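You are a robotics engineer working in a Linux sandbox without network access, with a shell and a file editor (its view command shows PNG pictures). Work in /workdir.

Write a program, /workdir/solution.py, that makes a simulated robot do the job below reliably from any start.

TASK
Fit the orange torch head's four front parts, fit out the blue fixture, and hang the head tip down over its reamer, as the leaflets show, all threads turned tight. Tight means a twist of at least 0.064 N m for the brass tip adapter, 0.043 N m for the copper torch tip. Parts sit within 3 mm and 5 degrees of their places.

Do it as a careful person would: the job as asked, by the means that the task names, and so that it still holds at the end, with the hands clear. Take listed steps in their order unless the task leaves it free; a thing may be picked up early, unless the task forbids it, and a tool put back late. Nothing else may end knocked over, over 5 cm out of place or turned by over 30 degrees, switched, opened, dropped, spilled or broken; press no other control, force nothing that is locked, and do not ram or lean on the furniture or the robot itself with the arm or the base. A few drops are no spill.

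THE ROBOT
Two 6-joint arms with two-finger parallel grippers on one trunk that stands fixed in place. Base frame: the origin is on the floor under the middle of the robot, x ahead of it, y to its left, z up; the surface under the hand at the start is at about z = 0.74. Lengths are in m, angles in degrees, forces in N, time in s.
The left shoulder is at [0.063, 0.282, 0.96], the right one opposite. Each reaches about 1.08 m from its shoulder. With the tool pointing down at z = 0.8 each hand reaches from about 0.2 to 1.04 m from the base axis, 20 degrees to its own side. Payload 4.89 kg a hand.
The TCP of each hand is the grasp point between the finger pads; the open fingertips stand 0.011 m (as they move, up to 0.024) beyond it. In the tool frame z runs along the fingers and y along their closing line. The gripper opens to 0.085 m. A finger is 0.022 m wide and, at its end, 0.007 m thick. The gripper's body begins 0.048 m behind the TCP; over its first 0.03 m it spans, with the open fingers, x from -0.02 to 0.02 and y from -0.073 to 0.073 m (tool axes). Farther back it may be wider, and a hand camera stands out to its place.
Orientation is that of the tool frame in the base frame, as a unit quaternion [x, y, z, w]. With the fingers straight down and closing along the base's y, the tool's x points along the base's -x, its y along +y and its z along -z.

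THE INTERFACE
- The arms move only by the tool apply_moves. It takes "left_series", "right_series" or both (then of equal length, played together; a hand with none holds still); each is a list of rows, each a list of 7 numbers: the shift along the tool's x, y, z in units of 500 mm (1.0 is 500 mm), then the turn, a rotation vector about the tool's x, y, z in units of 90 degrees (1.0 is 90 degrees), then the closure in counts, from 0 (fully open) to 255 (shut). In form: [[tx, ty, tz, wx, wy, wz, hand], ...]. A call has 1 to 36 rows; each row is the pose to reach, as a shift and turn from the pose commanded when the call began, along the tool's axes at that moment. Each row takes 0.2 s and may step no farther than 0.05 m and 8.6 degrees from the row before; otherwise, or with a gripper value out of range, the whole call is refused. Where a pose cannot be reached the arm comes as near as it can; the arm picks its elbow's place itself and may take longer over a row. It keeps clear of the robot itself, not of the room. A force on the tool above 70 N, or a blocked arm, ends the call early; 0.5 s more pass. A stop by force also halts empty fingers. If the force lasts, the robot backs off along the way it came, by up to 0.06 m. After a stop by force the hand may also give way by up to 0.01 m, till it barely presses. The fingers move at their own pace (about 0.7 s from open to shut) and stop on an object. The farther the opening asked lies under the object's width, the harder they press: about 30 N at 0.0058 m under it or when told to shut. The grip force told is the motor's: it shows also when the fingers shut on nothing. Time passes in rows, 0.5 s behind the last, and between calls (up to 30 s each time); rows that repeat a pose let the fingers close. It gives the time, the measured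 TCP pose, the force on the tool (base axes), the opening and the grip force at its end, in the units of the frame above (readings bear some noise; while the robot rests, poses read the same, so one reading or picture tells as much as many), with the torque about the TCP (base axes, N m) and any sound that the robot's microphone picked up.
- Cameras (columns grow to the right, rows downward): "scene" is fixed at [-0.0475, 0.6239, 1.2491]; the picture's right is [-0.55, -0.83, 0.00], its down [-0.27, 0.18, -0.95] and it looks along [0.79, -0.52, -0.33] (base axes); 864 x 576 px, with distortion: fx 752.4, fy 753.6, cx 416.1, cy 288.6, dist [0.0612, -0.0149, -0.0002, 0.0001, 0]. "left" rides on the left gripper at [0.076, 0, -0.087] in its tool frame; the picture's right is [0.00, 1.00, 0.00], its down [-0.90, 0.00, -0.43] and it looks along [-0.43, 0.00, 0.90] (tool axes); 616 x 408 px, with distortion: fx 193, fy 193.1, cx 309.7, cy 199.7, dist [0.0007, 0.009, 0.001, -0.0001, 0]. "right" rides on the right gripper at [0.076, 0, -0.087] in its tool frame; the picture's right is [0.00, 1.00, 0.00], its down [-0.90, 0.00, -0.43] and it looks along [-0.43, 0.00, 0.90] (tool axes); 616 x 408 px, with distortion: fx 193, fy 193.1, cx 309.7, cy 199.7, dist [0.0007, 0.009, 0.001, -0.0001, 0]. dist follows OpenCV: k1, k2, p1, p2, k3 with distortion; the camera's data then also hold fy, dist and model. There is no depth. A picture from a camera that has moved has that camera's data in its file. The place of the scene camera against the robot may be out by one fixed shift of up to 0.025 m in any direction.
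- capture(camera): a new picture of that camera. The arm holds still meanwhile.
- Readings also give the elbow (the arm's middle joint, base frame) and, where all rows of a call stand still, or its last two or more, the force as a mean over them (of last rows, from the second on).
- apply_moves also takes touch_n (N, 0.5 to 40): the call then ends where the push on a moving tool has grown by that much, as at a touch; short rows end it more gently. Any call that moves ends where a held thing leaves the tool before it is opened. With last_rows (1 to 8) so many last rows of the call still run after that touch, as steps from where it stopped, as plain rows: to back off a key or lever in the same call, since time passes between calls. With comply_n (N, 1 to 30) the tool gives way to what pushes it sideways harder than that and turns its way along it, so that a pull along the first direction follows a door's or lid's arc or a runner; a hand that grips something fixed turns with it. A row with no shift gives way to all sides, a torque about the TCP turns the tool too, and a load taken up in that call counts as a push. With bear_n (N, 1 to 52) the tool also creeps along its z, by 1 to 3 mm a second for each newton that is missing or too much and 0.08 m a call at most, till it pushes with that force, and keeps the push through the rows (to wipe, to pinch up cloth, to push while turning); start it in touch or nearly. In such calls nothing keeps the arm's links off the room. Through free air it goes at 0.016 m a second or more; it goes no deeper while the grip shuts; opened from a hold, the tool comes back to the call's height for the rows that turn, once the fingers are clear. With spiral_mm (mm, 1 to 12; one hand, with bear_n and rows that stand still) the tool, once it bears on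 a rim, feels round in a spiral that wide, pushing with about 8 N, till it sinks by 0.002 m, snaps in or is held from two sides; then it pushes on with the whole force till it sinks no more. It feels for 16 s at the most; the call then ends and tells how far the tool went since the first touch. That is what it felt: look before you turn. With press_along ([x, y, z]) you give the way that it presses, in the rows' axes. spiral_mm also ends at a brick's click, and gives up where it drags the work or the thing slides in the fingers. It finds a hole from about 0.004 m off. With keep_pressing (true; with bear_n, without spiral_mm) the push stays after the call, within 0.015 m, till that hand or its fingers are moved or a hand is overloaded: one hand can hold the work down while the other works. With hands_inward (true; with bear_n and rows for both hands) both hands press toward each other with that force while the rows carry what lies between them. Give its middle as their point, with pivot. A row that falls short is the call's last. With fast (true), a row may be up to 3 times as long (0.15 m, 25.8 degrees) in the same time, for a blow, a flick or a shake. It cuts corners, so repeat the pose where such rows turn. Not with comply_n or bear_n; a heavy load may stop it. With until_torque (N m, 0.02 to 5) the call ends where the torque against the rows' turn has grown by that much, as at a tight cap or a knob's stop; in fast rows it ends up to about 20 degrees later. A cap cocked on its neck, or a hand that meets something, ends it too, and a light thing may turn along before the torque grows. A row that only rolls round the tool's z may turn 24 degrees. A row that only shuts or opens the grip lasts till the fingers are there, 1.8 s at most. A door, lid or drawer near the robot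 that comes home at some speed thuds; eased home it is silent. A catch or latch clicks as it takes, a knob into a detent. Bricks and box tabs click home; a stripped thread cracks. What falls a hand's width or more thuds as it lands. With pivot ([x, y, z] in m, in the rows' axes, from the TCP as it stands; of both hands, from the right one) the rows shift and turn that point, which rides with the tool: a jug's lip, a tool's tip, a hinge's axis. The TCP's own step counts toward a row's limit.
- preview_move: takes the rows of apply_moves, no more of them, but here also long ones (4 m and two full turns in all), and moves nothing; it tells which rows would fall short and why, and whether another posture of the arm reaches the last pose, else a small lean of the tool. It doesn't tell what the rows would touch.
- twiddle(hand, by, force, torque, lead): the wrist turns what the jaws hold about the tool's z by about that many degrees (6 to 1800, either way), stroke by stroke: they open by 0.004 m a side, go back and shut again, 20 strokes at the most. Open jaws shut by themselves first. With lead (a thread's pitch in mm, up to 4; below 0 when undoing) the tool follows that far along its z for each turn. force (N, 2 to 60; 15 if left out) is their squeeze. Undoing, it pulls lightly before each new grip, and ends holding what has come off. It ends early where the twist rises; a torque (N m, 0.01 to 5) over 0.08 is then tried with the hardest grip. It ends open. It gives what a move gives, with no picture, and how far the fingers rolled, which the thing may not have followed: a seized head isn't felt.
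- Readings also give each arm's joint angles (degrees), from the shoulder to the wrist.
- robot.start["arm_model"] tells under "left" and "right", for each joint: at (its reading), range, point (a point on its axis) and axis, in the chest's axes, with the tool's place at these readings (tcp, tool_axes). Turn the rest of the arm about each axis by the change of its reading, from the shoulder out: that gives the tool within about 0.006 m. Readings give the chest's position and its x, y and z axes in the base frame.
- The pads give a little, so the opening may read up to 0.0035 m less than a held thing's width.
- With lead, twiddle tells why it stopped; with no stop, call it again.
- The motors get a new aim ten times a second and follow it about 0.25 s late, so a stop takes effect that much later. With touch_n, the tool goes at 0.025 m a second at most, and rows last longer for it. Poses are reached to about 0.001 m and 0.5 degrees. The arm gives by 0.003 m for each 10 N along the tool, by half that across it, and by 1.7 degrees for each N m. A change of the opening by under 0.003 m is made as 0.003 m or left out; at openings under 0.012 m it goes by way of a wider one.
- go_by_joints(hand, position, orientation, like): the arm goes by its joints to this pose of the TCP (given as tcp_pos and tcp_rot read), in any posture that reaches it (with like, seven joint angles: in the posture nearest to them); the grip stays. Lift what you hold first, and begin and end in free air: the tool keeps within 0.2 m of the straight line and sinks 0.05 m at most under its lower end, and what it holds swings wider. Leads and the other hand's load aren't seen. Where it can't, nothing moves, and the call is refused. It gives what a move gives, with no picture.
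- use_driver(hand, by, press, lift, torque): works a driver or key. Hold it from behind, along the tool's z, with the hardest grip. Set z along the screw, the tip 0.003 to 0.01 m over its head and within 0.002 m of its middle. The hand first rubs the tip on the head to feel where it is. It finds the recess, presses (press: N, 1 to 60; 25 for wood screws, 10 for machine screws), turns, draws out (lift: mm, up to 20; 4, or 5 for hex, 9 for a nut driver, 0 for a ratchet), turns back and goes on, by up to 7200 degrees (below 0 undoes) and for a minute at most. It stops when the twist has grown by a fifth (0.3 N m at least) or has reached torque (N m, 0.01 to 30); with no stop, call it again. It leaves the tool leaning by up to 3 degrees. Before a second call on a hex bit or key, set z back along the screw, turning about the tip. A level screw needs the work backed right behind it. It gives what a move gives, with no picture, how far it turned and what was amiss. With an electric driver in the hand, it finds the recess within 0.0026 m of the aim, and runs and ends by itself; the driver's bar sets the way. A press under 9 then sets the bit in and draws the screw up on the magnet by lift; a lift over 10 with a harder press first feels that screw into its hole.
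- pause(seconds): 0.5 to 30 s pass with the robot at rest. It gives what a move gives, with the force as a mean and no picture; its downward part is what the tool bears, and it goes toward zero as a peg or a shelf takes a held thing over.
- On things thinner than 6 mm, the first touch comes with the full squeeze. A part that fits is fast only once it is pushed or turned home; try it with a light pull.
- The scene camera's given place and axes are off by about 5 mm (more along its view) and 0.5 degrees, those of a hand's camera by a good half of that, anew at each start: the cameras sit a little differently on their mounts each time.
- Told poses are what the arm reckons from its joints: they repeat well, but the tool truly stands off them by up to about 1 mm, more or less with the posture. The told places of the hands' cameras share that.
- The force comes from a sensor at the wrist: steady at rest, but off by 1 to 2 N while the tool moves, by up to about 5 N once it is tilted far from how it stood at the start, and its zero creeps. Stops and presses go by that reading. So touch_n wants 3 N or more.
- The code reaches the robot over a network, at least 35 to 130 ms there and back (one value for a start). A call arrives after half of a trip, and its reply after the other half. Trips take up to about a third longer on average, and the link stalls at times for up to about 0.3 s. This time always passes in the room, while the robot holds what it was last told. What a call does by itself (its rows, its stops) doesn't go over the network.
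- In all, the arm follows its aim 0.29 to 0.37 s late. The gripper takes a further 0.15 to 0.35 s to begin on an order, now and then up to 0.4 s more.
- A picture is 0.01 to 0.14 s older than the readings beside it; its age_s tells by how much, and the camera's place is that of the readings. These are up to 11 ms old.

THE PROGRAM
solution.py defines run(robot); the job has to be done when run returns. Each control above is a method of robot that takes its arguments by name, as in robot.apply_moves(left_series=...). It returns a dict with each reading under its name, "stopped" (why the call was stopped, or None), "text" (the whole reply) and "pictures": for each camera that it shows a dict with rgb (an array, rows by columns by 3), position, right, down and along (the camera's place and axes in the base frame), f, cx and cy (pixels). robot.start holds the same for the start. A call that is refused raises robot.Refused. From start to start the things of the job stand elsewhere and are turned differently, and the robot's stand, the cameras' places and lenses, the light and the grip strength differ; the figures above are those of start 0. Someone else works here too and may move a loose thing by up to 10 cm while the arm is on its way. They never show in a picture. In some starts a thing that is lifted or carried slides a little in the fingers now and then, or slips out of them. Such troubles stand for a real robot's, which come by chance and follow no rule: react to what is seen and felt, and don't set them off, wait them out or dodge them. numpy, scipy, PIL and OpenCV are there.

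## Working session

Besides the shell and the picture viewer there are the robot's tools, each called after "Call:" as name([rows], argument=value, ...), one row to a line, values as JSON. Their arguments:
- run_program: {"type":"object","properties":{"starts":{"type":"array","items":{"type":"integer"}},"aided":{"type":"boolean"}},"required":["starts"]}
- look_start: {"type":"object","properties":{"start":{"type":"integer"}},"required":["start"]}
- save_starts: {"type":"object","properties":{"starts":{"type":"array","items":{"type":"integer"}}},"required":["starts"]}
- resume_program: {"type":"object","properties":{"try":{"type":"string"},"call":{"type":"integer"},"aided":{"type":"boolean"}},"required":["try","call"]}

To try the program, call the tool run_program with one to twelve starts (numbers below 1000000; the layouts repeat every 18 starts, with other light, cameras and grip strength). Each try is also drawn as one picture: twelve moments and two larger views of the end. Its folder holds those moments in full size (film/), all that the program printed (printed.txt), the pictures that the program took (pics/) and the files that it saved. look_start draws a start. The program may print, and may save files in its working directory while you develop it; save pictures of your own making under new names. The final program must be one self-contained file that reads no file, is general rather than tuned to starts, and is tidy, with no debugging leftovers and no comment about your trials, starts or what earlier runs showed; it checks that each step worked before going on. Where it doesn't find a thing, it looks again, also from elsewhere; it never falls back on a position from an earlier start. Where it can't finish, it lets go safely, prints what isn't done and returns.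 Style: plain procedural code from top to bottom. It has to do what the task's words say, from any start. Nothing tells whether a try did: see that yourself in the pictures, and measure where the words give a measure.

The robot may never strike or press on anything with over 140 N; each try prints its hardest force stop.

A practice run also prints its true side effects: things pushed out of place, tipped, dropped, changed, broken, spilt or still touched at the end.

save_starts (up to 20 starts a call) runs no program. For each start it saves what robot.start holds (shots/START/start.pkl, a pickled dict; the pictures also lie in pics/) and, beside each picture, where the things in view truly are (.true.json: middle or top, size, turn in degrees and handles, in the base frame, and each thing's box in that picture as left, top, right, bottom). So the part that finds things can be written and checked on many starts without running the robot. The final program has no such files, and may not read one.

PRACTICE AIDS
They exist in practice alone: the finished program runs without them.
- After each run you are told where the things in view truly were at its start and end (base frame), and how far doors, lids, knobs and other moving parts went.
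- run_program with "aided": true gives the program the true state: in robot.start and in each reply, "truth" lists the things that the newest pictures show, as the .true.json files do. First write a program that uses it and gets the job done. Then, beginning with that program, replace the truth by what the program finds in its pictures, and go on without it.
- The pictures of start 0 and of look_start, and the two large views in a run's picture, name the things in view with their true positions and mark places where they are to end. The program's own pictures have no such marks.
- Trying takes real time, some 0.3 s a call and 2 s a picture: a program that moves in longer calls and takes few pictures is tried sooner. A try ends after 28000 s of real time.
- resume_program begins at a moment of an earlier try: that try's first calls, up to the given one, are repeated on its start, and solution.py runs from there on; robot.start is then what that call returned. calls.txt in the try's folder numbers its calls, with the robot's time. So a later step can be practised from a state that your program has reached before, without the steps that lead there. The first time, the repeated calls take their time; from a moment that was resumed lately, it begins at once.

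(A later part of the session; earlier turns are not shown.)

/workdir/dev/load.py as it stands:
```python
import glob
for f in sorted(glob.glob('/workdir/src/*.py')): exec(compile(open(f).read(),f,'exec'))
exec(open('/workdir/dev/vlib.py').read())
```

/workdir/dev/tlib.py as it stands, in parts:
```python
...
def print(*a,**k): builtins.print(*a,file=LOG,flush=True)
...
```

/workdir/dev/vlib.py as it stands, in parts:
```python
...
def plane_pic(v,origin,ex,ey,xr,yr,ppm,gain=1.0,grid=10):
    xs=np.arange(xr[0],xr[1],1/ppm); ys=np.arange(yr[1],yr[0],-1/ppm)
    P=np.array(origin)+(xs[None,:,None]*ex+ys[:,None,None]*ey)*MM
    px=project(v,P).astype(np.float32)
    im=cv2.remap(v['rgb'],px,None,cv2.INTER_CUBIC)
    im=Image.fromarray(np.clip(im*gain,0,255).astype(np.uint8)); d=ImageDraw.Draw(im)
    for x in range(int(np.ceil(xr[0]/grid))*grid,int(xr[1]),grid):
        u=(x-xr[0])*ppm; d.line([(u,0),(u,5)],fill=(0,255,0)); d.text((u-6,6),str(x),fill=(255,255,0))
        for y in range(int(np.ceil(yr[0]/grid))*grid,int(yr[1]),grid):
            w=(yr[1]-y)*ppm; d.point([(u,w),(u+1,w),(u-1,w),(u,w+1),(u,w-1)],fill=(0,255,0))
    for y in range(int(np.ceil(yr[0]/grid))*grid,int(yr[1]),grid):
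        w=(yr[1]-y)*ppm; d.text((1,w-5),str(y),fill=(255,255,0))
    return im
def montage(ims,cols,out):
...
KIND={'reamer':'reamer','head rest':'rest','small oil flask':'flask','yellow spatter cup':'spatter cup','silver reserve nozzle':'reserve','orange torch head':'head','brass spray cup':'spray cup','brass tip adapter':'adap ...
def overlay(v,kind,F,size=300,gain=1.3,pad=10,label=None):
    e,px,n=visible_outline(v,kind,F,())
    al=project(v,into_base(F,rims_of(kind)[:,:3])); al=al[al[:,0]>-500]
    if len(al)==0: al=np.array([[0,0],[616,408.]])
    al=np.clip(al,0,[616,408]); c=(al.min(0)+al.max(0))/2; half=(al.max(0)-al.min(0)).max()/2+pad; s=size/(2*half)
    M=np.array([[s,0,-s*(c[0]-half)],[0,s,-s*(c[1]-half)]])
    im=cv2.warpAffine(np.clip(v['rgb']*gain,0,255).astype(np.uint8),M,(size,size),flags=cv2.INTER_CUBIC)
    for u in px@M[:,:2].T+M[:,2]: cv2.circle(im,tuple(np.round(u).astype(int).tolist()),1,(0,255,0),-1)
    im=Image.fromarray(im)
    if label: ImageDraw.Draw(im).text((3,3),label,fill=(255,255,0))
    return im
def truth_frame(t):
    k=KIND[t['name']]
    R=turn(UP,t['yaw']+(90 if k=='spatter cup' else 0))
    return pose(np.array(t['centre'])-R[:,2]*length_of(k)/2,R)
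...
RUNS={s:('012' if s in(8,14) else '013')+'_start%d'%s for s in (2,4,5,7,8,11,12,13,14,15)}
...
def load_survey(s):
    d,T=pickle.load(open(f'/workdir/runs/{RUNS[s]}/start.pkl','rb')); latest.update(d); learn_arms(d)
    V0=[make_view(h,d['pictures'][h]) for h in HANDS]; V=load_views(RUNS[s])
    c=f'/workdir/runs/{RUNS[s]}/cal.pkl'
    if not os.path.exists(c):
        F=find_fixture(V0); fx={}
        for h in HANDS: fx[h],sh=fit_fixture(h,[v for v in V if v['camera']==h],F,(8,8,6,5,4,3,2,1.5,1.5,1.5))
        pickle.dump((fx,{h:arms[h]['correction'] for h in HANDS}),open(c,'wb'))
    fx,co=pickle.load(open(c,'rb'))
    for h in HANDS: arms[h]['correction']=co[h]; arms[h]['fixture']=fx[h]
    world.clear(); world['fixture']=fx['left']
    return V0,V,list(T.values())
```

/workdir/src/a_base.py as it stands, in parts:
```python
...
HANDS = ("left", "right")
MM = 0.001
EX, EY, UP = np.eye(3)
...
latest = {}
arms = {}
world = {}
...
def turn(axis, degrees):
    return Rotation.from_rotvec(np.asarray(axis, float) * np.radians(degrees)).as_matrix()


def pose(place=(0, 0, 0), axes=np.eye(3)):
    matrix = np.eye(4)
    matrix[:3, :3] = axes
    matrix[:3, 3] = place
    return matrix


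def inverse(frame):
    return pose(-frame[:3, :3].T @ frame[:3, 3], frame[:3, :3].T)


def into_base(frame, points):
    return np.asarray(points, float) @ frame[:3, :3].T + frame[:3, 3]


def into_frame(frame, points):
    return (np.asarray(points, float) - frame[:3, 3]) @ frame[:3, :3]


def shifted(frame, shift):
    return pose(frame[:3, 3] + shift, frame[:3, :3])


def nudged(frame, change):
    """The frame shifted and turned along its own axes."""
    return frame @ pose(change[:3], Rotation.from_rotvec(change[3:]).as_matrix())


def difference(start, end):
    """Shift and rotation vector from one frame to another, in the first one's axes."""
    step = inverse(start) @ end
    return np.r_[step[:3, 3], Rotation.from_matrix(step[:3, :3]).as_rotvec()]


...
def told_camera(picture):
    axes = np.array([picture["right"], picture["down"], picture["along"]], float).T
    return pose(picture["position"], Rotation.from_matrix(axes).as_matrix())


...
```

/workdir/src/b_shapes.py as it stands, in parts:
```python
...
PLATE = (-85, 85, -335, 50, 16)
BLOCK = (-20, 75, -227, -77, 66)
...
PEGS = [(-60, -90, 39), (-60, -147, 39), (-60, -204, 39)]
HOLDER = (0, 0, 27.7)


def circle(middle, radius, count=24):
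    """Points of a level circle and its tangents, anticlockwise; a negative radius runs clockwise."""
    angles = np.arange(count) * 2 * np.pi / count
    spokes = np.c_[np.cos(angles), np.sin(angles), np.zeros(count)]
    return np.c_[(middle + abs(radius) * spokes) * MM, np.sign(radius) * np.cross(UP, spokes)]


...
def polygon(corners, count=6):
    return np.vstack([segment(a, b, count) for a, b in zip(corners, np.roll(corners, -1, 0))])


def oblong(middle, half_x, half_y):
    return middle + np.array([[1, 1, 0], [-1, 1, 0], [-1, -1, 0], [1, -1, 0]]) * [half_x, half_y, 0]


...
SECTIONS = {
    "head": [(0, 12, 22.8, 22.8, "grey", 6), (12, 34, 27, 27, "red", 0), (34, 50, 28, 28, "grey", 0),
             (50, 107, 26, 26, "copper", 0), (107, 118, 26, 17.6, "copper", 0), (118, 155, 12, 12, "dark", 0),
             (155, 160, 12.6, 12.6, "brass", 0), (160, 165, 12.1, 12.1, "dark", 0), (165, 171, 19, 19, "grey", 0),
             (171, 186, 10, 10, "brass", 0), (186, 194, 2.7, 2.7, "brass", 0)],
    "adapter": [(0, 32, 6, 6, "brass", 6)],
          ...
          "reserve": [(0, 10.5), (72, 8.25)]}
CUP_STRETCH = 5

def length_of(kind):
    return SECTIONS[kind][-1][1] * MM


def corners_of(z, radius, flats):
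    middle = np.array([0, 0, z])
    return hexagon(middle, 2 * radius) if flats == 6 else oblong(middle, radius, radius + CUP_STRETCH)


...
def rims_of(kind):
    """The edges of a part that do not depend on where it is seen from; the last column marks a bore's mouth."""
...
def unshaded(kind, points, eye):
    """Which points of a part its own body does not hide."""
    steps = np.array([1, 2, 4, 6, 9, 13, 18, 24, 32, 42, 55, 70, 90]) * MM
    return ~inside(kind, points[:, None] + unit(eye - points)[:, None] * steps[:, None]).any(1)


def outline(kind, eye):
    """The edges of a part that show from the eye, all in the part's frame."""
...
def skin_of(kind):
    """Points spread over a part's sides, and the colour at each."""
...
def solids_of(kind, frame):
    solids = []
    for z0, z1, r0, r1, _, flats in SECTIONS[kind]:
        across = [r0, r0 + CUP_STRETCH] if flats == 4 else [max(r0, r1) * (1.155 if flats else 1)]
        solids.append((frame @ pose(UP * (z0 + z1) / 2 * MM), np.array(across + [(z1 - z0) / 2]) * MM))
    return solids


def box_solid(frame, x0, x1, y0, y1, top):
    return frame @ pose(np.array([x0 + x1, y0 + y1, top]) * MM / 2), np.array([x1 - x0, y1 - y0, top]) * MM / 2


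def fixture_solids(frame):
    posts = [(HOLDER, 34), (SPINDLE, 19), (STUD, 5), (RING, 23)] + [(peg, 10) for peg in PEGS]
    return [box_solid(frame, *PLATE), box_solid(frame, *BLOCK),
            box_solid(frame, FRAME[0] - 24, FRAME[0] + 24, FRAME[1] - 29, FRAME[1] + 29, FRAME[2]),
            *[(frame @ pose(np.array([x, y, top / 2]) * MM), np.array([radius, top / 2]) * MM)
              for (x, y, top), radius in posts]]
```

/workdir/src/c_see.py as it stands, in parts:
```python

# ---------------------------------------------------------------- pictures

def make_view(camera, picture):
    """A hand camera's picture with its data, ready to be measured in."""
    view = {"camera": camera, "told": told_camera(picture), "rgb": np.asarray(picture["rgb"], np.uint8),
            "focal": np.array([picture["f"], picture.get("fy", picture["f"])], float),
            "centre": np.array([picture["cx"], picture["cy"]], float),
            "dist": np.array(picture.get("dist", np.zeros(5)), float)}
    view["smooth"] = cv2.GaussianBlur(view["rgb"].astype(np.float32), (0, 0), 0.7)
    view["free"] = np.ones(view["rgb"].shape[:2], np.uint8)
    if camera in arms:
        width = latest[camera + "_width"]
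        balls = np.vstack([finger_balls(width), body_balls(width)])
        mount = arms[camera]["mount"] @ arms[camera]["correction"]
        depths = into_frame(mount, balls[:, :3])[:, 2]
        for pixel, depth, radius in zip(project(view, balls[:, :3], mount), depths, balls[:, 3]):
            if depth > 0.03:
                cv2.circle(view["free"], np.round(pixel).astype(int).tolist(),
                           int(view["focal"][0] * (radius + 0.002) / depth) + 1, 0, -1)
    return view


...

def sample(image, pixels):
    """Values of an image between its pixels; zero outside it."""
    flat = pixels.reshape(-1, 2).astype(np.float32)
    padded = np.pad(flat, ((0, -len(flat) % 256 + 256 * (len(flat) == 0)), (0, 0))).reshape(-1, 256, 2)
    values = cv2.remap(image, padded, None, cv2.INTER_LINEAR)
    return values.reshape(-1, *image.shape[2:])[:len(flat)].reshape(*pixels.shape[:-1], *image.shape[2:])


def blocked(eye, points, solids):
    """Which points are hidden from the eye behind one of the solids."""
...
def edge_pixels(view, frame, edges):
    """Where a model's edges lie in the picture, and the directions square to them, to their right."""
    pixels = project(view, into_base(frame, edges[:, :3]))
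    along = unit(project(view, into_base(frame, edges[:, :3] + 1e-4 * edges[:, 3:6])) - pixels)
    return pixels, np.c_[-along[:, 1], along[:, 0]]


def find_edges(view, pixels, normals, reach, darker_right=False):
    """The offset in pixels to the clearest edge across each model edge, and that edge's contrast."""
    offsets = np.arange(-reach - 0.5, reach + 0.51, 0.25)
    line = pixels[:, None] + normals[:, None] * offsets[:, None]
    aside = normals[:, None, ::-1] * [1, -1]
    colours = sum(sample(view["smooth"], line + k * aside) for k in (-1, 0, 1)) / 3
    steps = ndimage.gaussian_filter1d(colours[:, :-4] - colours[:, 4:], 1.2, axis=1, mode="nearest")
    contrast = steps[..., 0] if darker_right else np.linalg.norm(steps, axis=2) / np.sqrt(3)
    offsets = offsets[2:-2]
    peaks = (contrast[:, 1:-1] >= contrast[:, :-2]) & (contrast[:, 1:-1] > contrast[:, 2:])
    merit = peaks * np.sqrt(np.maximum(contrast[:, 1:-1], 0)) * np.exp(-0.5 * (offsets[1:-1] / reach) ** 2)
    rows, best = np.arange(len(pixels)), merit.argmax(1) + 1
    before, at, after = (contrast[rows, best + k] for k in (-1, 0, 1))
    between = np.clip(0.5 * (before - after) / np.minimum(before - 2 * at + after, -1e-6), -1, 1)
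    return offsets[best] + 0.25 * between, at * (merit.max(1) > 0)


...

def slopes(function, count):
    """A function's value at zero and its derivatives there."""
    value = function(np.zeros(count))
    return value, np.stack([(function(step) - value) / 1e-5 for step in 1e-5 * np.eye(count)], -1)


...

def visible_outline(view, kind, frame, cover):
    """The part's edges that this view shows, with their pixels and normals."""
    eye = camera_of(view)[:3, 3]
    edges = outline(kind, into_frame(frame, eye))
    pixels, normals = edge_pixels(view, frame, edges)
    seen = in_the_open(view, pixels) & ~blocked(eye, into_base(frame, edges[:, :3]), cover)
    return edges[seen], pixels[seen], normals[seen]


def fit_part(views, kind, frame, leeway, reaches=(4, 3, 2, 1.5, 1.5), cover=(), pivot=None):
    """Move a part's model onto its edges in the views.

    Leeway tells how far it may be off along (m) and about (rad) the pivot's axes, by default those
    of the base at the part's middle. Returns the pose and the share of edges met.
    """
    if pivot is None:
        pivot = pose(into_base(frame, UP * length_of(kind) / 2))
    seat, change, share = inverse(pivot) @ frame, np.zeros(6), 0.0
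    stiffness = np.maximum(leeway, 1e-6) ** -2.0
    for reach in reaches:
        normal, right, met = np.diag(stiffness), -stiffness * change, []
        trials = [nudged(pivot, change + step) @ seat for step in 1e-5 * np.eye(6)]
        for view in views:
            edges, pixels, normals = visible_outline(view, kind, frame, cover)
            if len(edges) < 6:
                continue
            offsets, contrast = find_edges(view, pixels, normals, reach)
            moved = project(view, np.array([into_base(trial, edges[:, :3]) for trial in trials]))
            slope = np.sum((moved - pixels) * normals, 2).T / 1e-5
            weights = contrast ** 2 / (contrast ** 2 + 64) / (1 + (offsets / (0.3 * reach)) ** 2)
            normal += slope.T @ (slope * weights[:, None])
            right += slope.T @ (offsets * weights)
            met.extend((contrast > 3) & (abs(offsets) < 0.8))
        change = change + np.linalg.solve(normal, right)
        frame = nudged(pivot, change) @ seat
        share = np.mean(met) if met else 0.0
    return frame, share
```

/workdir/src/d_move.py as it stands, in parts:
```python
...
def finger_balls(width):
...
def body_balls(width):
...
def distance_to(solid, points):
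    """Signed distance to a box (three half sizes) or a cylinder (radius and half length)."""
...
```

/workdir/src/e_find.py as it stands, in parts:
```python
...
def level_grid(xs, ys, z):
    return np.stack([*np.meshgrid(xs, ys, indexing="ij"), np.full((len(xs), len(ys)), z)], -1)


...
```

View /workdir/v/a.png

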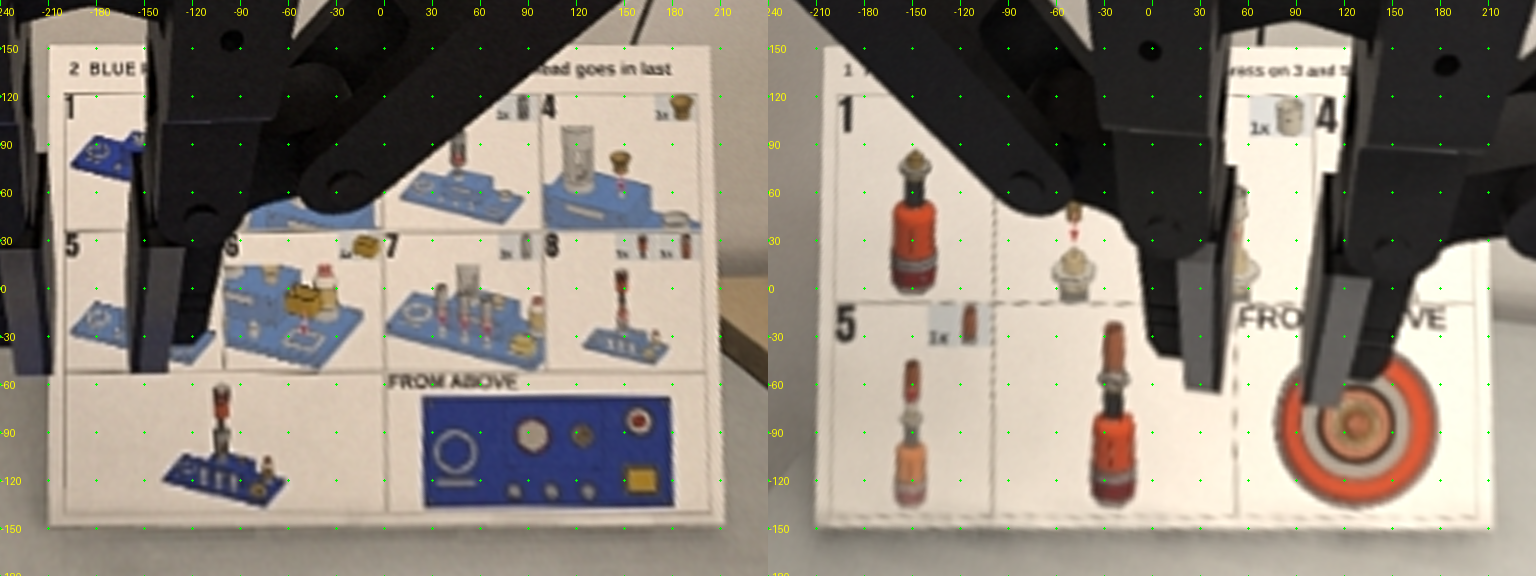

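```bash
cd /workdir && python - <<'EOF'
import re
s=open('src/c_see.py').read()
a=s.index('def make_view'); b=s.index('def sample(')
s=s[:a]+'''def make_view(hand, picture):
    """A hand camera's picture, freed of the lens's distortion, with a mask of what the hand itself does not hide."""
    lens = np.array([[picture["f"], 0, picture["cx"]], [0, picture.get("fy", picture["f"]), picture["cy"]], [0, 0, 1]])
    rgb = np.asarray(picture["rgb"], np.float32)
    layers = cv2.undistort(np.dstack([rgb, np.ones_like(rgb[..., 0])]), lens, np.array(picture.get("dist", [0.0] * 5)))
    view = {"hand": hand, "told": told_camera(picture), "lens": lens,
            "smooth": cv2.GaussianBlur(layers[..., :3], (0, 0), 0.65),
            "free": ndimage.binary_erosion(layers[..., 3] > 0.99, iterations=4).astype(np.uint8)}
    width = latest[hand + "_width"]
    balls = np.vstack([finger_balls(width), body_balls(width)])
    mount = arms[hand]["mount"] @ arms[hand]["correction"]
    depths = into_frame(mount, balls[:, :3])[:, 2]
    for pixel, depth, radius in zip(project(view, balls[:, :3], mount), depths, balls[:, 3]):
        if depth > 0.03:
            cv2.circle(view["free"], np.round(pixel).astype(int).tolist(), int(lens[0, 0] * (radius + 0.002) / depth) + 1, 0, -1)
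    return view


def camera_of(view):
    return view["told"] @ arms[view["hand"]]["correction"]


def project(view, points, camera=None):
    """Pixels of points in the base frame; those behind the camera land far off the picture."""
    matrix = view["lens"] @ inverse(camera_of(view) if camera is None else camera)[:3]
    rays = cv2.transform(points.reshape(1, -1, 3), matrix).reshape(points.shape) if points.size else points
    return rays[..., :2] / np.maximum(rays[..., 2:], 1e-5)


'''+s[b:]
a=s.index('def find_edges'); b=s.index('def slopes')
s=s[:a]+'''def contrasts_across(view, pixels, normals, reach, darker_right=False):
    """Offsets in quarter pixels across each model edge, and the picture's contrast at each."""
    offsets = np.arange(-reach - 0.5, reach + 0.51, 0.25)
    line = pixels[:, None] + normals[:, None] * offsets[:, None]
    aside = normals[:, None, ::-1] * [1, -1]
    colours = sum(sample(view["smooth"], line + k * aside) for k in (-1, 0, 1)) / 3
    steps = ndimage.gaussian_filter1d(colours[:, :-4] - colours[:, 4:], 1.2, axis=1, mode="nearest")
    return offsets[2:-2], steps[..., 0] if darker_right else np.linalg.norm(steps, axis=2) / np.sqrt(3)


def find_edges(view, pixels, normals, reach, darker_right=False):
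    """The offset in pixels to the clearest edge across each model edge, and that edge's contrast."""
    offsets, contrast = contrasts_across(view, pixels, normals, reach, darker_right)
    peaks = (contrast[:, 1:-1] >= contrast[:, :-2]) & (contrast[:, 1:-1] > contrast[:, 2:])
    merit = peaks * np.sqrt(np.maximum(contrast[:, 1:-1], 0)) * np.exp(-0.5 * (offsets[1:-1] / reach) ** 2)
    rows, best = np.arange(len(pixels)), merit.argmax(1) + 1
    before, at, after = (contrast[rows, best + k] for k in (-1, 0, 1))
    between = np.clip(0.5 * (before - after) / np.minimum(before - 2 * at + after, -1e-6), -1, 1)
    return offsets[best] + 0.25 * between, at * (merit.max(1) > 0)


def in_the_open(view, pixels):
    return sample(view["free"], pixels) > 0


'''+s[b:]
a=s.index('def visible_outline')
s=s[:a]+'''def visible_outline(view, kind, frame, cover):
    """The part's edges that this view shows."""
    eye = camera_of(view)[:3, 3]
    edges = outline(kind, into_frame(frame, eye))
    points = into_base(frame, edges[:, :3])
    return edges[in_the_open(view, project(view, points)) & ~blocked(eye, points, cover)]


def votes_for(view, pixels, normals, offsets):
    """How much edge the picture shows for each row of offsets across the model's edges."""
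    reach = min(np.ceil(np.percentile(abs(offsets[:200]), 99)) + 1, 30)
    _, contrast = contrasts_across(view, pixels, normals, reach)
    crest = (contrast / (ndimage.maximum_filter1d(contrast, 13, axis=1) + 0.1)) ** 3 * contrast / (contrast + 5)
    columns = np.clip(np.round(4 * (offsets + reach)), 0, contrast.shape[1] - 1).astype(int)
    return crest[np.arange(len(pixels)), columns].sum(1)


def fit_part(views, kind, frame, leeway, cover=(), pivot=None):
    """Move a part's model onto its edges in the views.

    Leeway tells how far it may be off along (m) and about (rad) the pivot's axes, by default those
    of the base at the part's middle. Returns the pose and the share of edges met.
    """
    if pivot is None:
        pivot = pose(middle_of(kind, frame))
    seat, change, share = inverse(pivot) @ frame, np.zeros(6), 0.0
    stiffness = np.maximum(leeway, 1e-6) ** -2.0
    for scatter, reach in ((1, 0), (0.3, 0), (0, 2), (0, 1.5), (0, 1.5)):
        guesses = scatter * SCATTER * leeway
        votes = -0.5 * (change + guesses) ** 2 @ stiffness
        normal, right, met = np.diag(stiffness), -stiffness * change, []
        probes = [nudged(pivot, change + step) @ seat for step in 1e-5 * np.eye(6)]
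        for view in views:
            edges = visible_outline(view, kind, frame, cover)
            if len(edges) < 6:
                continue
            pixels, normals = edge_pixels(view, frame, edges)
            moved = project(view, np.array([into_base(probe, edges[:, :3]) for probe in probes]))
            slope = np.sum((moved - pixels) * normals, 2).T / 1e-5
            if scatter:
                votes += votes_for(view, pixels, normals, guesses @ slope.T)
                continue
            offsets, contrast = find_edges(view, pixels, normals, reach)
            weights = contrast ** 2 / (contrast ** 2 + 64) / (1 + (offsets / (0.3 * reach)) ** 2)
            normal += slope.T @ (slope * weights[:, None])
            right += slope.T @ (offsets * weights)
            met.extend(contrast ** 2 / (contrast ** 2 + 9) / (1 + (offsets / 0.7) ** 4))
        change = change + (guesses[votes.argmax()] if scatter else np.linalg.solve(normal, right))
        frame = nudged(pivot, change) @ seat
        share = np.mean(met) if met else 0.0
    return frame, share
'''
s=s.replace('''# ---------------------------------------------------------------- pictures
''','''# ---------------------------------------------------------------- pictures

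SCATTER = np.vstack([np.zeros(6), np.random.default_rng(0).normal(size=(2500, 6))])

''')
open('src/c_see.py','w').write(s)
s=open('src/b_shapes.py').read()
s=s.replace('''def corners_of(''','''def middle_of(kind, frame):
    return into_base(frame, UP * length_of(kind) / 2)


def corners_of(''')
s=s.replace('HOLDER = (0, 0, 27.7)','HOLDER = (0, 0, 27.7)\nTRAY = (39, 71, 115, 215, 18)')
s=s.replace('return [box_solid(frame, *PLATE), box_solid(frame, *BLOCK),','return [box_solid(frame, *PLATE), box_solid(frame, *BLOCK), box_solid(frame, *TRAY),')
open('src/b_shapes.py','w').write(s)
s=open('dev/vlib.py').read()
s=s.replace("v['rgb']","v['smooth']").replace("v['camera']","v['hand']").replace("e,px,n=visible_outline(v,kind,F,())","px,n=edge_pixels(v,F,visible_outline(v,kind,F,()))")
open('dev/vlib.py','w').write(s)
EOF
cat >> src/b_shapes.py <<'EOF'


# ---------------------------------------------------------------- the leaflets' stands (from the middle of the foot edge)

LEANING = pose((0, 0, 0), turn(EY, -62)) @ pose((0.15, 0, 0))
LEAFLET_EDGES = polygon(into_base(LEANING, oblong((0, 0, 0), 0.15, 0.21)) / MM, 12)


def leaflet_solids(frame):
    return [(frame @ LEANING @ pose((0, 0, -0.003)), np.array([0.153, 0.214, 0.006])),
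            (frame @ pose((0.15, 0, 0.1), turn(EY, -22)), np.array([0.008, 0.214, 0.11]))]
EOF
cat >> src/e_find.py <<'EOF'


def tints_of(view):
    """Each pixel's red against green and green against blue, less the camera's own colour cast."""
    tints = -np.diff(np.log(view["smooth"] + 10), axis=2)
    return tints - arms[view["hand"]].setdefault("cast", np.median(tints[view["free"] > 0], 0))


def add_clues(view):
    """Give a view maps of its edges' directions, of the distance to the nearest edge, and of the parts' colours."""
    if "edges" in view:
        return
    down, across = np.gradient(cv2.GaussianBlur(view["smooth"], (0, 0), 0.6), axis=(0, 1))
    power = (across ** 2 + down ** 2).mean(2)
    edges = np.dstack([(across ** 2 - down ** 2).mean(2), (2 * across * down).mean(2)]) / (power[..., None] + 16)
    view["edges"] = np.dstack([edges, np.ones_like(power), cv2.distanceTransform(np.uint8(power < 14), cv2.DIST_L2, 3)])
    tints = tints_of(view)
    hue, vivid = np.degrees(np.arctan2(tints[..., 1], tints[..., 0])), np.clip(np.linalg.norm(tints, axis=2) / 0.14 - 0.9, 0, 1)
    view["colours"] = np.dstack([1 - vivid] + [vivid * np.clip(2.2 - abs(hue - own) / 10, 0, 1) for own in HUES.values()])


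def unexplained(view, solids):
    """A copy of the view in which the pixels that these solids account for are left out."""
    add_clues(view)
    free, camera = view["free"].copy(), camera_of(view)
    for frame, half in solids:
        ring = (circle((0, 0, 0), half[0] / MM + 1, 16) if len(half) == 2 else polygon(oblong((0, 0, 0), *half[:2] / MM), 30))
        points = into_base(frame, np.vstack([ring[:, :3] + side * half[-1] * UP for side in (-1, 0, 1)]))
        points = points[into_frame(camera, points)[:, 2] > 0.01]
        if len(points):
            cv2.fillConvexPoly(free, cv2.convexHull(np.round(project(view, points)).astype(np.int32)), 0)
    return dict(view, free=free, edges=view["edges"] * free[..., None], colours=view["colours"] * free[..., None])


def edge_match(view, frame, edges, shifts):
    """For each shift of a model: the sum of the picture's edges along the model's own, and how many are in sight."""
    _, normals = edge_pixels(view, frame, edges)
    points = into_base(frame, edges[:, :3]).astype(np.float32) + shifts[:, None].astype(np.float32)
    clues = sample(view["edges"], project(view, points))
    across, down = normals.T
    return np.array([clues[..., 0] @ (across ** 2 - down ** 2) + clues[..., 1] @ (2 * across * down), clues[..., 2].sum(1)])


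def best_leaflet(views, frames, shifts):
    found = []
    for frame in frames:
        total, seen = sum(edge_match(view, frame, LEAFLET_EDGES, shifts) for view in views)
        scores = total / (seen + 20)
        found.append((scores.max(), shifted(frame, shifts[scores.argmax()])))
    return max(found, key=lambda one: one[0])


def find_leaflets(views):
    """The poses of the two leaflets' stands behind the fixture."""
    views = [unexplained(view, fixture_solids(world["fixture"])) for view in views]
    blurred = [dict(view, edges=cv2.GaussianBlur(view["edges"], (0, 0), 1.5)) for view in views]
    wide = level_grid(np.arange(-0.14, 0.15, 0.008), np.arange(-0.05, 0.05, 0.01), 0).reshape(-1, 3)
    near = level_grid(np.arange(-0.008, 0.009, 0.002), np.arange(-0.008, 0.009, 0.002), 0).reshape(-1, 3)
    found = []
    for y in np.arange(-0.8, 0.6, 0.1):
        _, frame = best_leaflet(blurred, [world["fixture"] @ pose([0.22, y, 0], turn(UP, yaw)) for yaw in range(-36, 37, 3)], wide)
        found.append(best_leaflet(views, [frame @ pose(axes=turn(UP, yaw)) for yaw in np.arange(-2, 2.1, 0.5)], near))
    found.sort(key=lambda one: -one[0])
    print([round(f[0], 2) for f in found[:6]])
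    first = found[0][1]
    return [first, next(frame for _, frame in found if np.linalg.norm(frame[:3, 3] - first[:3, 3]) > 0.38)]
EOF
sed -i 's/^CUP_STRETCH = 5/CUP_STRETCH = 5\nHUES = {"red": 2, "copper": 36, "brass": 74}/' src/b_shapes.py
rm runs/*/cal.pkl
cat > /tmp/t.py <<'EOF'
exec(open('/workdir/dev/load.py').read())
for s in RUNS:
    V0,V,T=load_survey(s); t0=time.time()
    L=find_leaflets(V0+V[:4]); out=''
    for t in T:
        if 'leaflet' in t['name']:
            B=pose([*t['centre'][:2],.74],turn(UP,t['yaw']+90))@pose([-.095,0,0])
            d=min((difference(B,l) for l in L),key=np.linalg.norm); out+=' %s %.1f'%((d[:2]*1000).round(),np.degrees(d[5]))
    print(s,[arms[h]['fixture'][:3,3].round(4) for h in HANDS],out,round(time.time()-t0,1))
EOF
python /tmp/t.py
```

```text
[np.float64(0.72), np.float64(0.71), np.float64(0.43), np.float64(0.42), np.float64(0.41), np.float64(0.39)]
2 [array([0.7248, 0.0344, 0.7398]), array([0.7243, 0.0351, 0.7387])]  [ 1. -1.] 0.0 [ 3. -2.] 0.5 4.3
[np.float64(0.74), np.float64(0.7), np.float64(0.43), np.float64(0.41), np.float64(0.41), np.float64(0.38)]
4 [array([0.5749, 0.1356, 0.7399]), array([0.5757, 0.1349, 0.7393])]  [ 3. -3.] 0.9 [ 2. -1.] 0.4 3.5
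[np.float64(0.73), np.float64(0.72), np.float64(0.71), np.float64(0.62), np.float64(0.42), np.float64(0.39)]
5 [array([0.6753, 0.085 , 0.7385]), array([0.6758, 0.0854, 0.7387])]  [2. 2.] -0.6 [3. 0.] -0.1 4.0
[np.float64(0.74), np.float64(0.73), np.float64(0.58), np.float64(0.48), np.float64(0.42), np.float64(0.38)]
7 [array([0.6255, 0.1357, 0.7393]), array([0.6246, 0.1353, 0.7387])]  [ 2. -0.] 0.6 [3. 0.] 0.1 3.6
[np.float64(0.73), np.float64(0.69), np.float64(0.39), np.float64(0.34), np.float64(0.33), np.float64(0.32)]
8 [array([0.4247, 0.1857, 0.7387]), array([0.4263, 0.1849, 0.7388])]  [1. 0.] -0.0 [ 1. -1.] 0.5 4.2
[np.float64(0.74), np.float64(0.73), np.float64(0.68), np.float64(0.47), np.float64(0.41), np.float64(0.4)]
11 [array([0.7255, 0.1859, 0.7384]), array([0.7254, 0.1855, 0.7381])]  [3. 0.] 0.5 [2. 1.] -0.0 3.3
[np.float64(0.67), np.float64(0.59), np.float64(0.4), np.float64(0.4), np.float64(0.3), np.float64(0.29)]
12 [array([0.7757, 0.1345, 0.7384]), array([0.7733, 0.1358, 0.7391])]  [2. 2.] -0.0 [2. 1.] -0.5 3.6
[np.float64(0.71), np.float64(0.69), np.float64(0.69), np.float64(0.41), np.float64(0.41), np.float64(0.36)]
13 [array([0.6747, 0.2352, 0.7388]), array([0.6751, 0.2358, 0.7393])]  [0. 1.] -0.5 [3. 1.] -0.0 3.6
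[np.float64(0.72), np.float64(0.71), np.float64(0.48), np.float64(0.47), np.float64(0.39), np.float64(0.34)]
14 [array([0.7746, 0.1346, 0.7384]), array([0.7751, 0.135 , 0.7391])]  [ 2. -0.] -0.1 [3. 0.] -0.1 4.0
[np.float64(0.74), np.float64(0.73), np.float64(0.42), np.float64(0.39), np.float64(0.38), np.float64(0.34)]
15 [array([0.6251, 0.0351, 0.7398]), array([0.6257, 0.0349, 0.7396])]  [ 3. -1.] 0.4 [ 4. -3.] -0.1 3.6
```

```bash
cd /workdir && sed -i '/print(\[round(f\[0\], 2)/d' src/e_find.py && cat >> src/e_find.py <<'EOF'


def colour_number(colour):
    return 1 + list(HUES).index(colour) if colour in HUES else 0


def likeness(views, kind, frame, shifts=np.zeros((1, 3))):
    """For each shift of a part's pose, how well the views show its outline and its colours there, up to 1."""
    edge, seen, colour, coloured = 0.0, 12.0, 0.0, 0.5
    skin, names = skin_of(kind)
    numbers = np.array([colour_number(name) for name in names])
    for view in views:
        eye = into_frame(frame, camera_of(view)[:3, 3])
        edges = outline(kind, eye)
        if len(edges):
            total, count = edge_match(view, frame, edges[::1 + (len(shifts) > 1) * len(edges) // 70], shifts)
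            edge, seen = edge + total, seen + count
        shown = np.flatnonzero(unshaded(kind, skin, eye))
        shown = shown[::1 + len(shown) // 16]
        tints = sample(view["colours"], project(view, into_base(frame, skin[shown] * [0.7, 0.7, 1]) + shifts[:, None]))
        colour, coloured = colour + tints[:, np.arange(len(shown)), numbers[shown]].sum(1), coloured + tints[..., 4].sum(1)
    return edge / seen * (0.25 + 0.75 * np.minimum((colour + 0.3) / coloured / 0.7, 1))


def views_of(views, points, count):
    """The views that show most of these points from nearest."""
    merits = [np.mean(in_the_open(view, project(view, points))) ** 2 / np.linalg.norm(camera_of(view)[:3, 3] - points.mean(0))
              for view in views]
    return [views[k] for k in np.argsort(merits)[::-1][:count] if merits[k] > 0.3]


def plausible(views, kind, height, points):
    """Which points look, in most views, as if the part's axis could pass through them at this height of the part."""
    _, _, radius, _, colour, _ = next(section for section in SECTIONS[kind] if section[1] * MM > height)
    agree, seen = np.zeros((2, len(points)))
    for view in views:
        pixels = project(view, points.astype(np.float32))
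        depths = np.maximum(into_frame(camera_of(view), points)[:, 2], 0.03)
        clues = sample(view["edges"], pixels)
        weights = clues[:, 2] / np.sum((points - camera_of(view)[:3, 3]) ** 2, 1) ** 2
        agree += weights * (clues[:, 3] < view["lens"][0, 0] * radius * MM / depths) * sample(view["colours"], pixels)[:, colour_number(colour)]
        seen += weights
    return agree > 0.45 * seen + 10


def attitudes(kind, fallen):
    """The ways that a part can rest on a level surface, as frames with the part's middle over the origin."""
    period = {"spatter cup": 180}.get(kind, 1)
    if fallen:
        yaws = np.arange(0, 360, np.clip(0.5 / length_of(kind), 4, 15))
        turns = [turn(UP, yaw) @ turn(EX, tilt) @ turn(UP, spin)
                 for yaw in yaws for tilt in LYING_TILTS.get(kind, [90]) for spin in range(0, period, 90)]
        turns += [turn(UP, spin) @ turn(EX, 180) for spin in range(0, period, 6) if kind not in ("head", "tip")]
    else:
        turns = [turn(UP, spin) for spin in range(0, period, 6)]
    return [pose([*-axes[:2, 2] * length_of(kind) / 2, -np.min(rims_of(kind)[:, :3] @ axes[2])], axes) for axes in turns]


def search(views, kind, spots, fallen, solids):
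    """The likeliest poses of a part that rests on one of the spots, clear of the solids."""
    frames, length, found = attitudes(kind, fallen), length_of(kind), []
    hopeful = {}
    for frame in frames:
        level = round(middle_of(kind, frame)[2], 3)
        if level not in hopeful:
            hopeful[level] = spots[plausible(views, kind, length / 2, spots + level * UP)]
        left = hopeful[level]
        for share in (0.25, 0.8):
            left = left[plausible(views, kind, share * length, left + into_base(frame, share * length * UP))]
        for solid in solids:
            left = left[distance_to(solid, left + middle_of(kind, frame)) > 0.002]
        tiles = np.floor(left[:, :2] / 0.05) @ [1000, 1]
        for tile in np.unique(tiles):
            group = left[tiles == tile]
            there = shifted(frame, group.mean(0))
            near = views_of(views, into_base(there, skin_of(kind)[0][::7]), 3)
            scores = likeness(near, kind, there, group - group.mean(0)) + np.zeros(len(group))
            found.append((scores.max(), shifted(frame, group[scores.argmax()])))
    return [frame for _, frame in sorted(found, key=lambda one: -one[0])]


def resting_fit(views, kind, frame, slack=0.002):
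    """Fit a part that keeps resting as it does; returns its pose and its likeness."""
    near = views_of(views, into_base(frame, skin_of(kind)[0][::7]), 4)
    frame, _ = fit_part(near, kind, frame, [slack, slack, 0.0004, 0, 0, min(0.2, 2 * slack / length_of(kind))])
    return frame, float(np.max(likeness(near, kind, frame)))


def table_spots(x0, x1, y0, y1):
    return into_base(world["fixture"], level_grid(np.arange(x0, x1, 0.0025), np.arange(y0, y1, 0.0025), 0).reshape(-1, 3))
EOF
python - <<'EOF'
s=open('/workdir/src/e_find.py').read()
s=s.replace('''    view["colours"] = np.dstack([1 - vivid] + [vivid * np.clip(2.2 - abs(hue - own) / 10, 0, 1) for own in HUES.values()])''','''    shades = [vivid * np.clip(2.2 - abs(hue - own) / 10, 0, 1) for own in HUES.values()]
    view["colours"] = np.dstack([1 - vivid, *shades, np.ones_like(vivid)])''')
open('/workdir/src/e_find.py','w').write(s)
EOF
sed -i 's/^CUP_STRETCH = 5/CUP_STRETCH = 5\nLYING_TILTS = {"head": [92], "reamer": [90, 110, 63], "spray cup": [77]}/' src/b_shapes.py
cat > /tmp/t.py <<'EOF'
exec(open('/workdir/dev/load.py').read())
for s in [int(a) for a in sys.argv[1:]]:
    V0,V,T=load_survey(s)
    fixed=fixture_solids(world['fixture']); cover=fixed[3:]
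    for t in T:
        if 'leaflet' in t['name']: cover+=leaflet_solids(pose([*t['centre'][:2],.74],turn(UP,t['yaw']+90))@pose([-.093,0,0]))
    spots=table_spots(-.28,.32,-.72,.42); W=[unexplained(v,cover) for v in V]
    print('start',s)
    for k in ['head','spatter cup','flask','rest','nozzle','reserve','reserve','reserve','spray cup','reamer','diffuser','adapter','tip']:
        t0=time.time(); out=''; res=[]
        homes={'head':(0,0,16),'tip':(55,190,12),'reamer':(55,140,4)}
        if k in homes: res.append(resting_fit(W,k,world['fixture']@pose(np.array(homes[k])*MM),0.0005)); out+='home %.2f'%res[0][1]
        for fallen in (0,1):
            if res and max(r[1] for r in res)>0.5: break
            r=[resting_fit(W,k,F) for F in search(W,k,spots,fallen,fixed+cover)[:5]]; res+=r
            out+=' | '+' '.join('%.2f%s'%(sc,'*' if min(np.linalg.norm(t['centre']-middle_of(k,F)) for t in T if KIND.get(t['name'])==k)<0.005 else '') for F,sc in r)
        F,sc=max(res,key=lambda r:r[1]); t=min((t for t in T if KIND.get(t['name'])==k),key=lambda t:np.linalg.norm(t['centre']-middle_of(k,F)))
        print('  ',k,out,'err',((middle_of(k,F)-t['centre'])*1000).round(),t['tilt'],'%.1fs'%(time.time()-t0))
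        cover+=solids_of(k,F); W=[unexplained(v,solids_of(k,F)) for v in W]
EOF
python /tmp/t.py 14 4
```

```text
start 14
   head home 0.57 err [-0. -0. -1.] 0 0.2s
   spatter cup  | 0.84* 0.84* 0.84* 0.84* 0.84* err [ 0. -0. -1.] 0 2.8s
   flask  | 0.16 0.64* 0.27 0.29 0.19 err [ 0.  0. -1.] 0 1.8s
   rest  | 0.62* 0.62* 0.62* 0.60* 0.16 err [ 0.  0. -1.] 0 2.2s
   nozzle  | 0.81* 0.80* -0.03 -0.08 err [ 0. -0. -1.] 0 0.5s
   reserve  | 0.59* 0.59* 0.68* 0.01 0.14 err [ 0.  0. -1.] 0 1.7s
   reserve  | 0.59* 0.59* 0.01 0.14 0.04 err [ 1.  0. -1.] 0 1.5s
   reserve  | 0.59* 0.01 0.14 0.04 0.13 err [ 0. -0. -1.] 0 1.7s
   spray cup  | 0.75* 0.75* 0.15 0.09 0.06 err [ 1. -1. -1.] 0 0.6s
   reamer home 0.12 | 0.22 0.14 0.02 -0.02 0.41 | 0.05 0.24 0.27 0.29* 0.27* err [ 130. -412.    5.] 110 67.9s
   diffuser  | 0.73* -0.02 0.25 0.15 0.08 err [-0. -0. -2.] 0 1.5s
   adapter  | 0.65* 0.65* 0.65* 0.65* err [ 0. -0. -2.] 0 0.6s
   tip home 0.06 | 0.32* |  err [ 0. -0. -1.] 0 0.9s
start 4
   head home -0.04 | 0.03 | 0.42* 0.40* 0.42* 0.35* 0.33* err [-2.  0.  1.] 92 3.5s
   spatter cup  | 0.83* 0.83* 0.83* 0.83* 0.83* err [ 0.  0. -1.] 0 2.2s
   flask  | 0.23 0.23 0.17 0.14 0.12 | 0.28 0.26 0.24 0.23 0.14 err [427. -74. -27.] 0 78.2s
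   rest  | 0.18 0.14 0.13 0.09 0.11 | 0.28 0.27 0.27 0.27 0.27 err [ 27. 165. -34.] 0 118.0s
   nozzle  | 0.69* err [-0. -0.  0.] 0 0.3s
   reserve  | 0.59* 0.59* 0.55* 0.59* 0.59* err [ 1.  0. -0.] 0 1.7s
   reserve  | 0.59* 0.55* 0.59* 0.18 0.23 err [ 1. -0. -0.] 0 1.7s
   reserve  | 0.57* 0.18 0.23 0.13 0.21 err [-0. -0. -0.] 0 1.5s
   spray cup  | 0.78* 0.24 0.12 0.08 err [ 0.  0. -0.] 0 0.4s
   reamer home 0.12 | 0.32 0.29 0.21 0.22 0.26 | 0.44* 0.28 0.29 0.29 0.24 err [-0.  0. -0.] 0 56.1s
   diffuser  | 0.68* 0.30 0.20 0.26 0.17 err [-0.  1. -0.] 0 1.1s
   adapter  | 0.07 0.08 | 0.24 0.23 0.20 0.21 0.21 err [  -9. -394.   -0.] 90 1.2s
   tip home 0.46 |  |  err [-0.  0.  1.] 0 0.6s
```

```bash
cd /workdir && cat > /tmp/t2.py <<'EOF'
exec(open('/workdir/dev/load.py').read())
ims=[]
for s,ks in ((14,['reamer','tip']),(4,['flask','rest','reamer','adapter']),(2,['tip','reamer']),(7,['reamer']),(15,['tip'])):
    V0,V,T=load_survey(s)
    for k in ks:
        t=next(t for t in T if KIND.get(t['name'])==k); F=shifted(truth_frame(t),UP*(world['fixture'][2,3]-.74))
        W=[unexplained(v,[]) for v in views_of(V,into_base(F,skin_of(k)[0][::7]),4)]
        for v in W: ims.append(overlay(v,k,F,190,1.0,6,'%d %s %.2f'%(s,k,likeness([v],k,F)[0]),t['tilt']<5))
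montage(ims,8,'/workdir/v/a.png')
EOF
sed -i 's/def overlay(v,kind,F,size=300,gain=1.3,pad=10,label=None):/def overlay(v,kind,F,size=300,gain=1.3,pad=10,label=None,dots=True):/; s/    for u in px@M\[:,:2\].T+M\[:,2\]: cv2.circle(im,tuple(np.round(u).astype(int).tolist()),1,(0,255,0),-1)/    for u in (px@M[:,:2].T+M[:,2])[:9999*dots]: cv2.circle(im,tuple(np.round(u).astype(int).tolist()),int(size>250),(0,255,0),-1)/' dev/vlib.py; python /tmp/t2.py
```

```text
(1520, 950)
```

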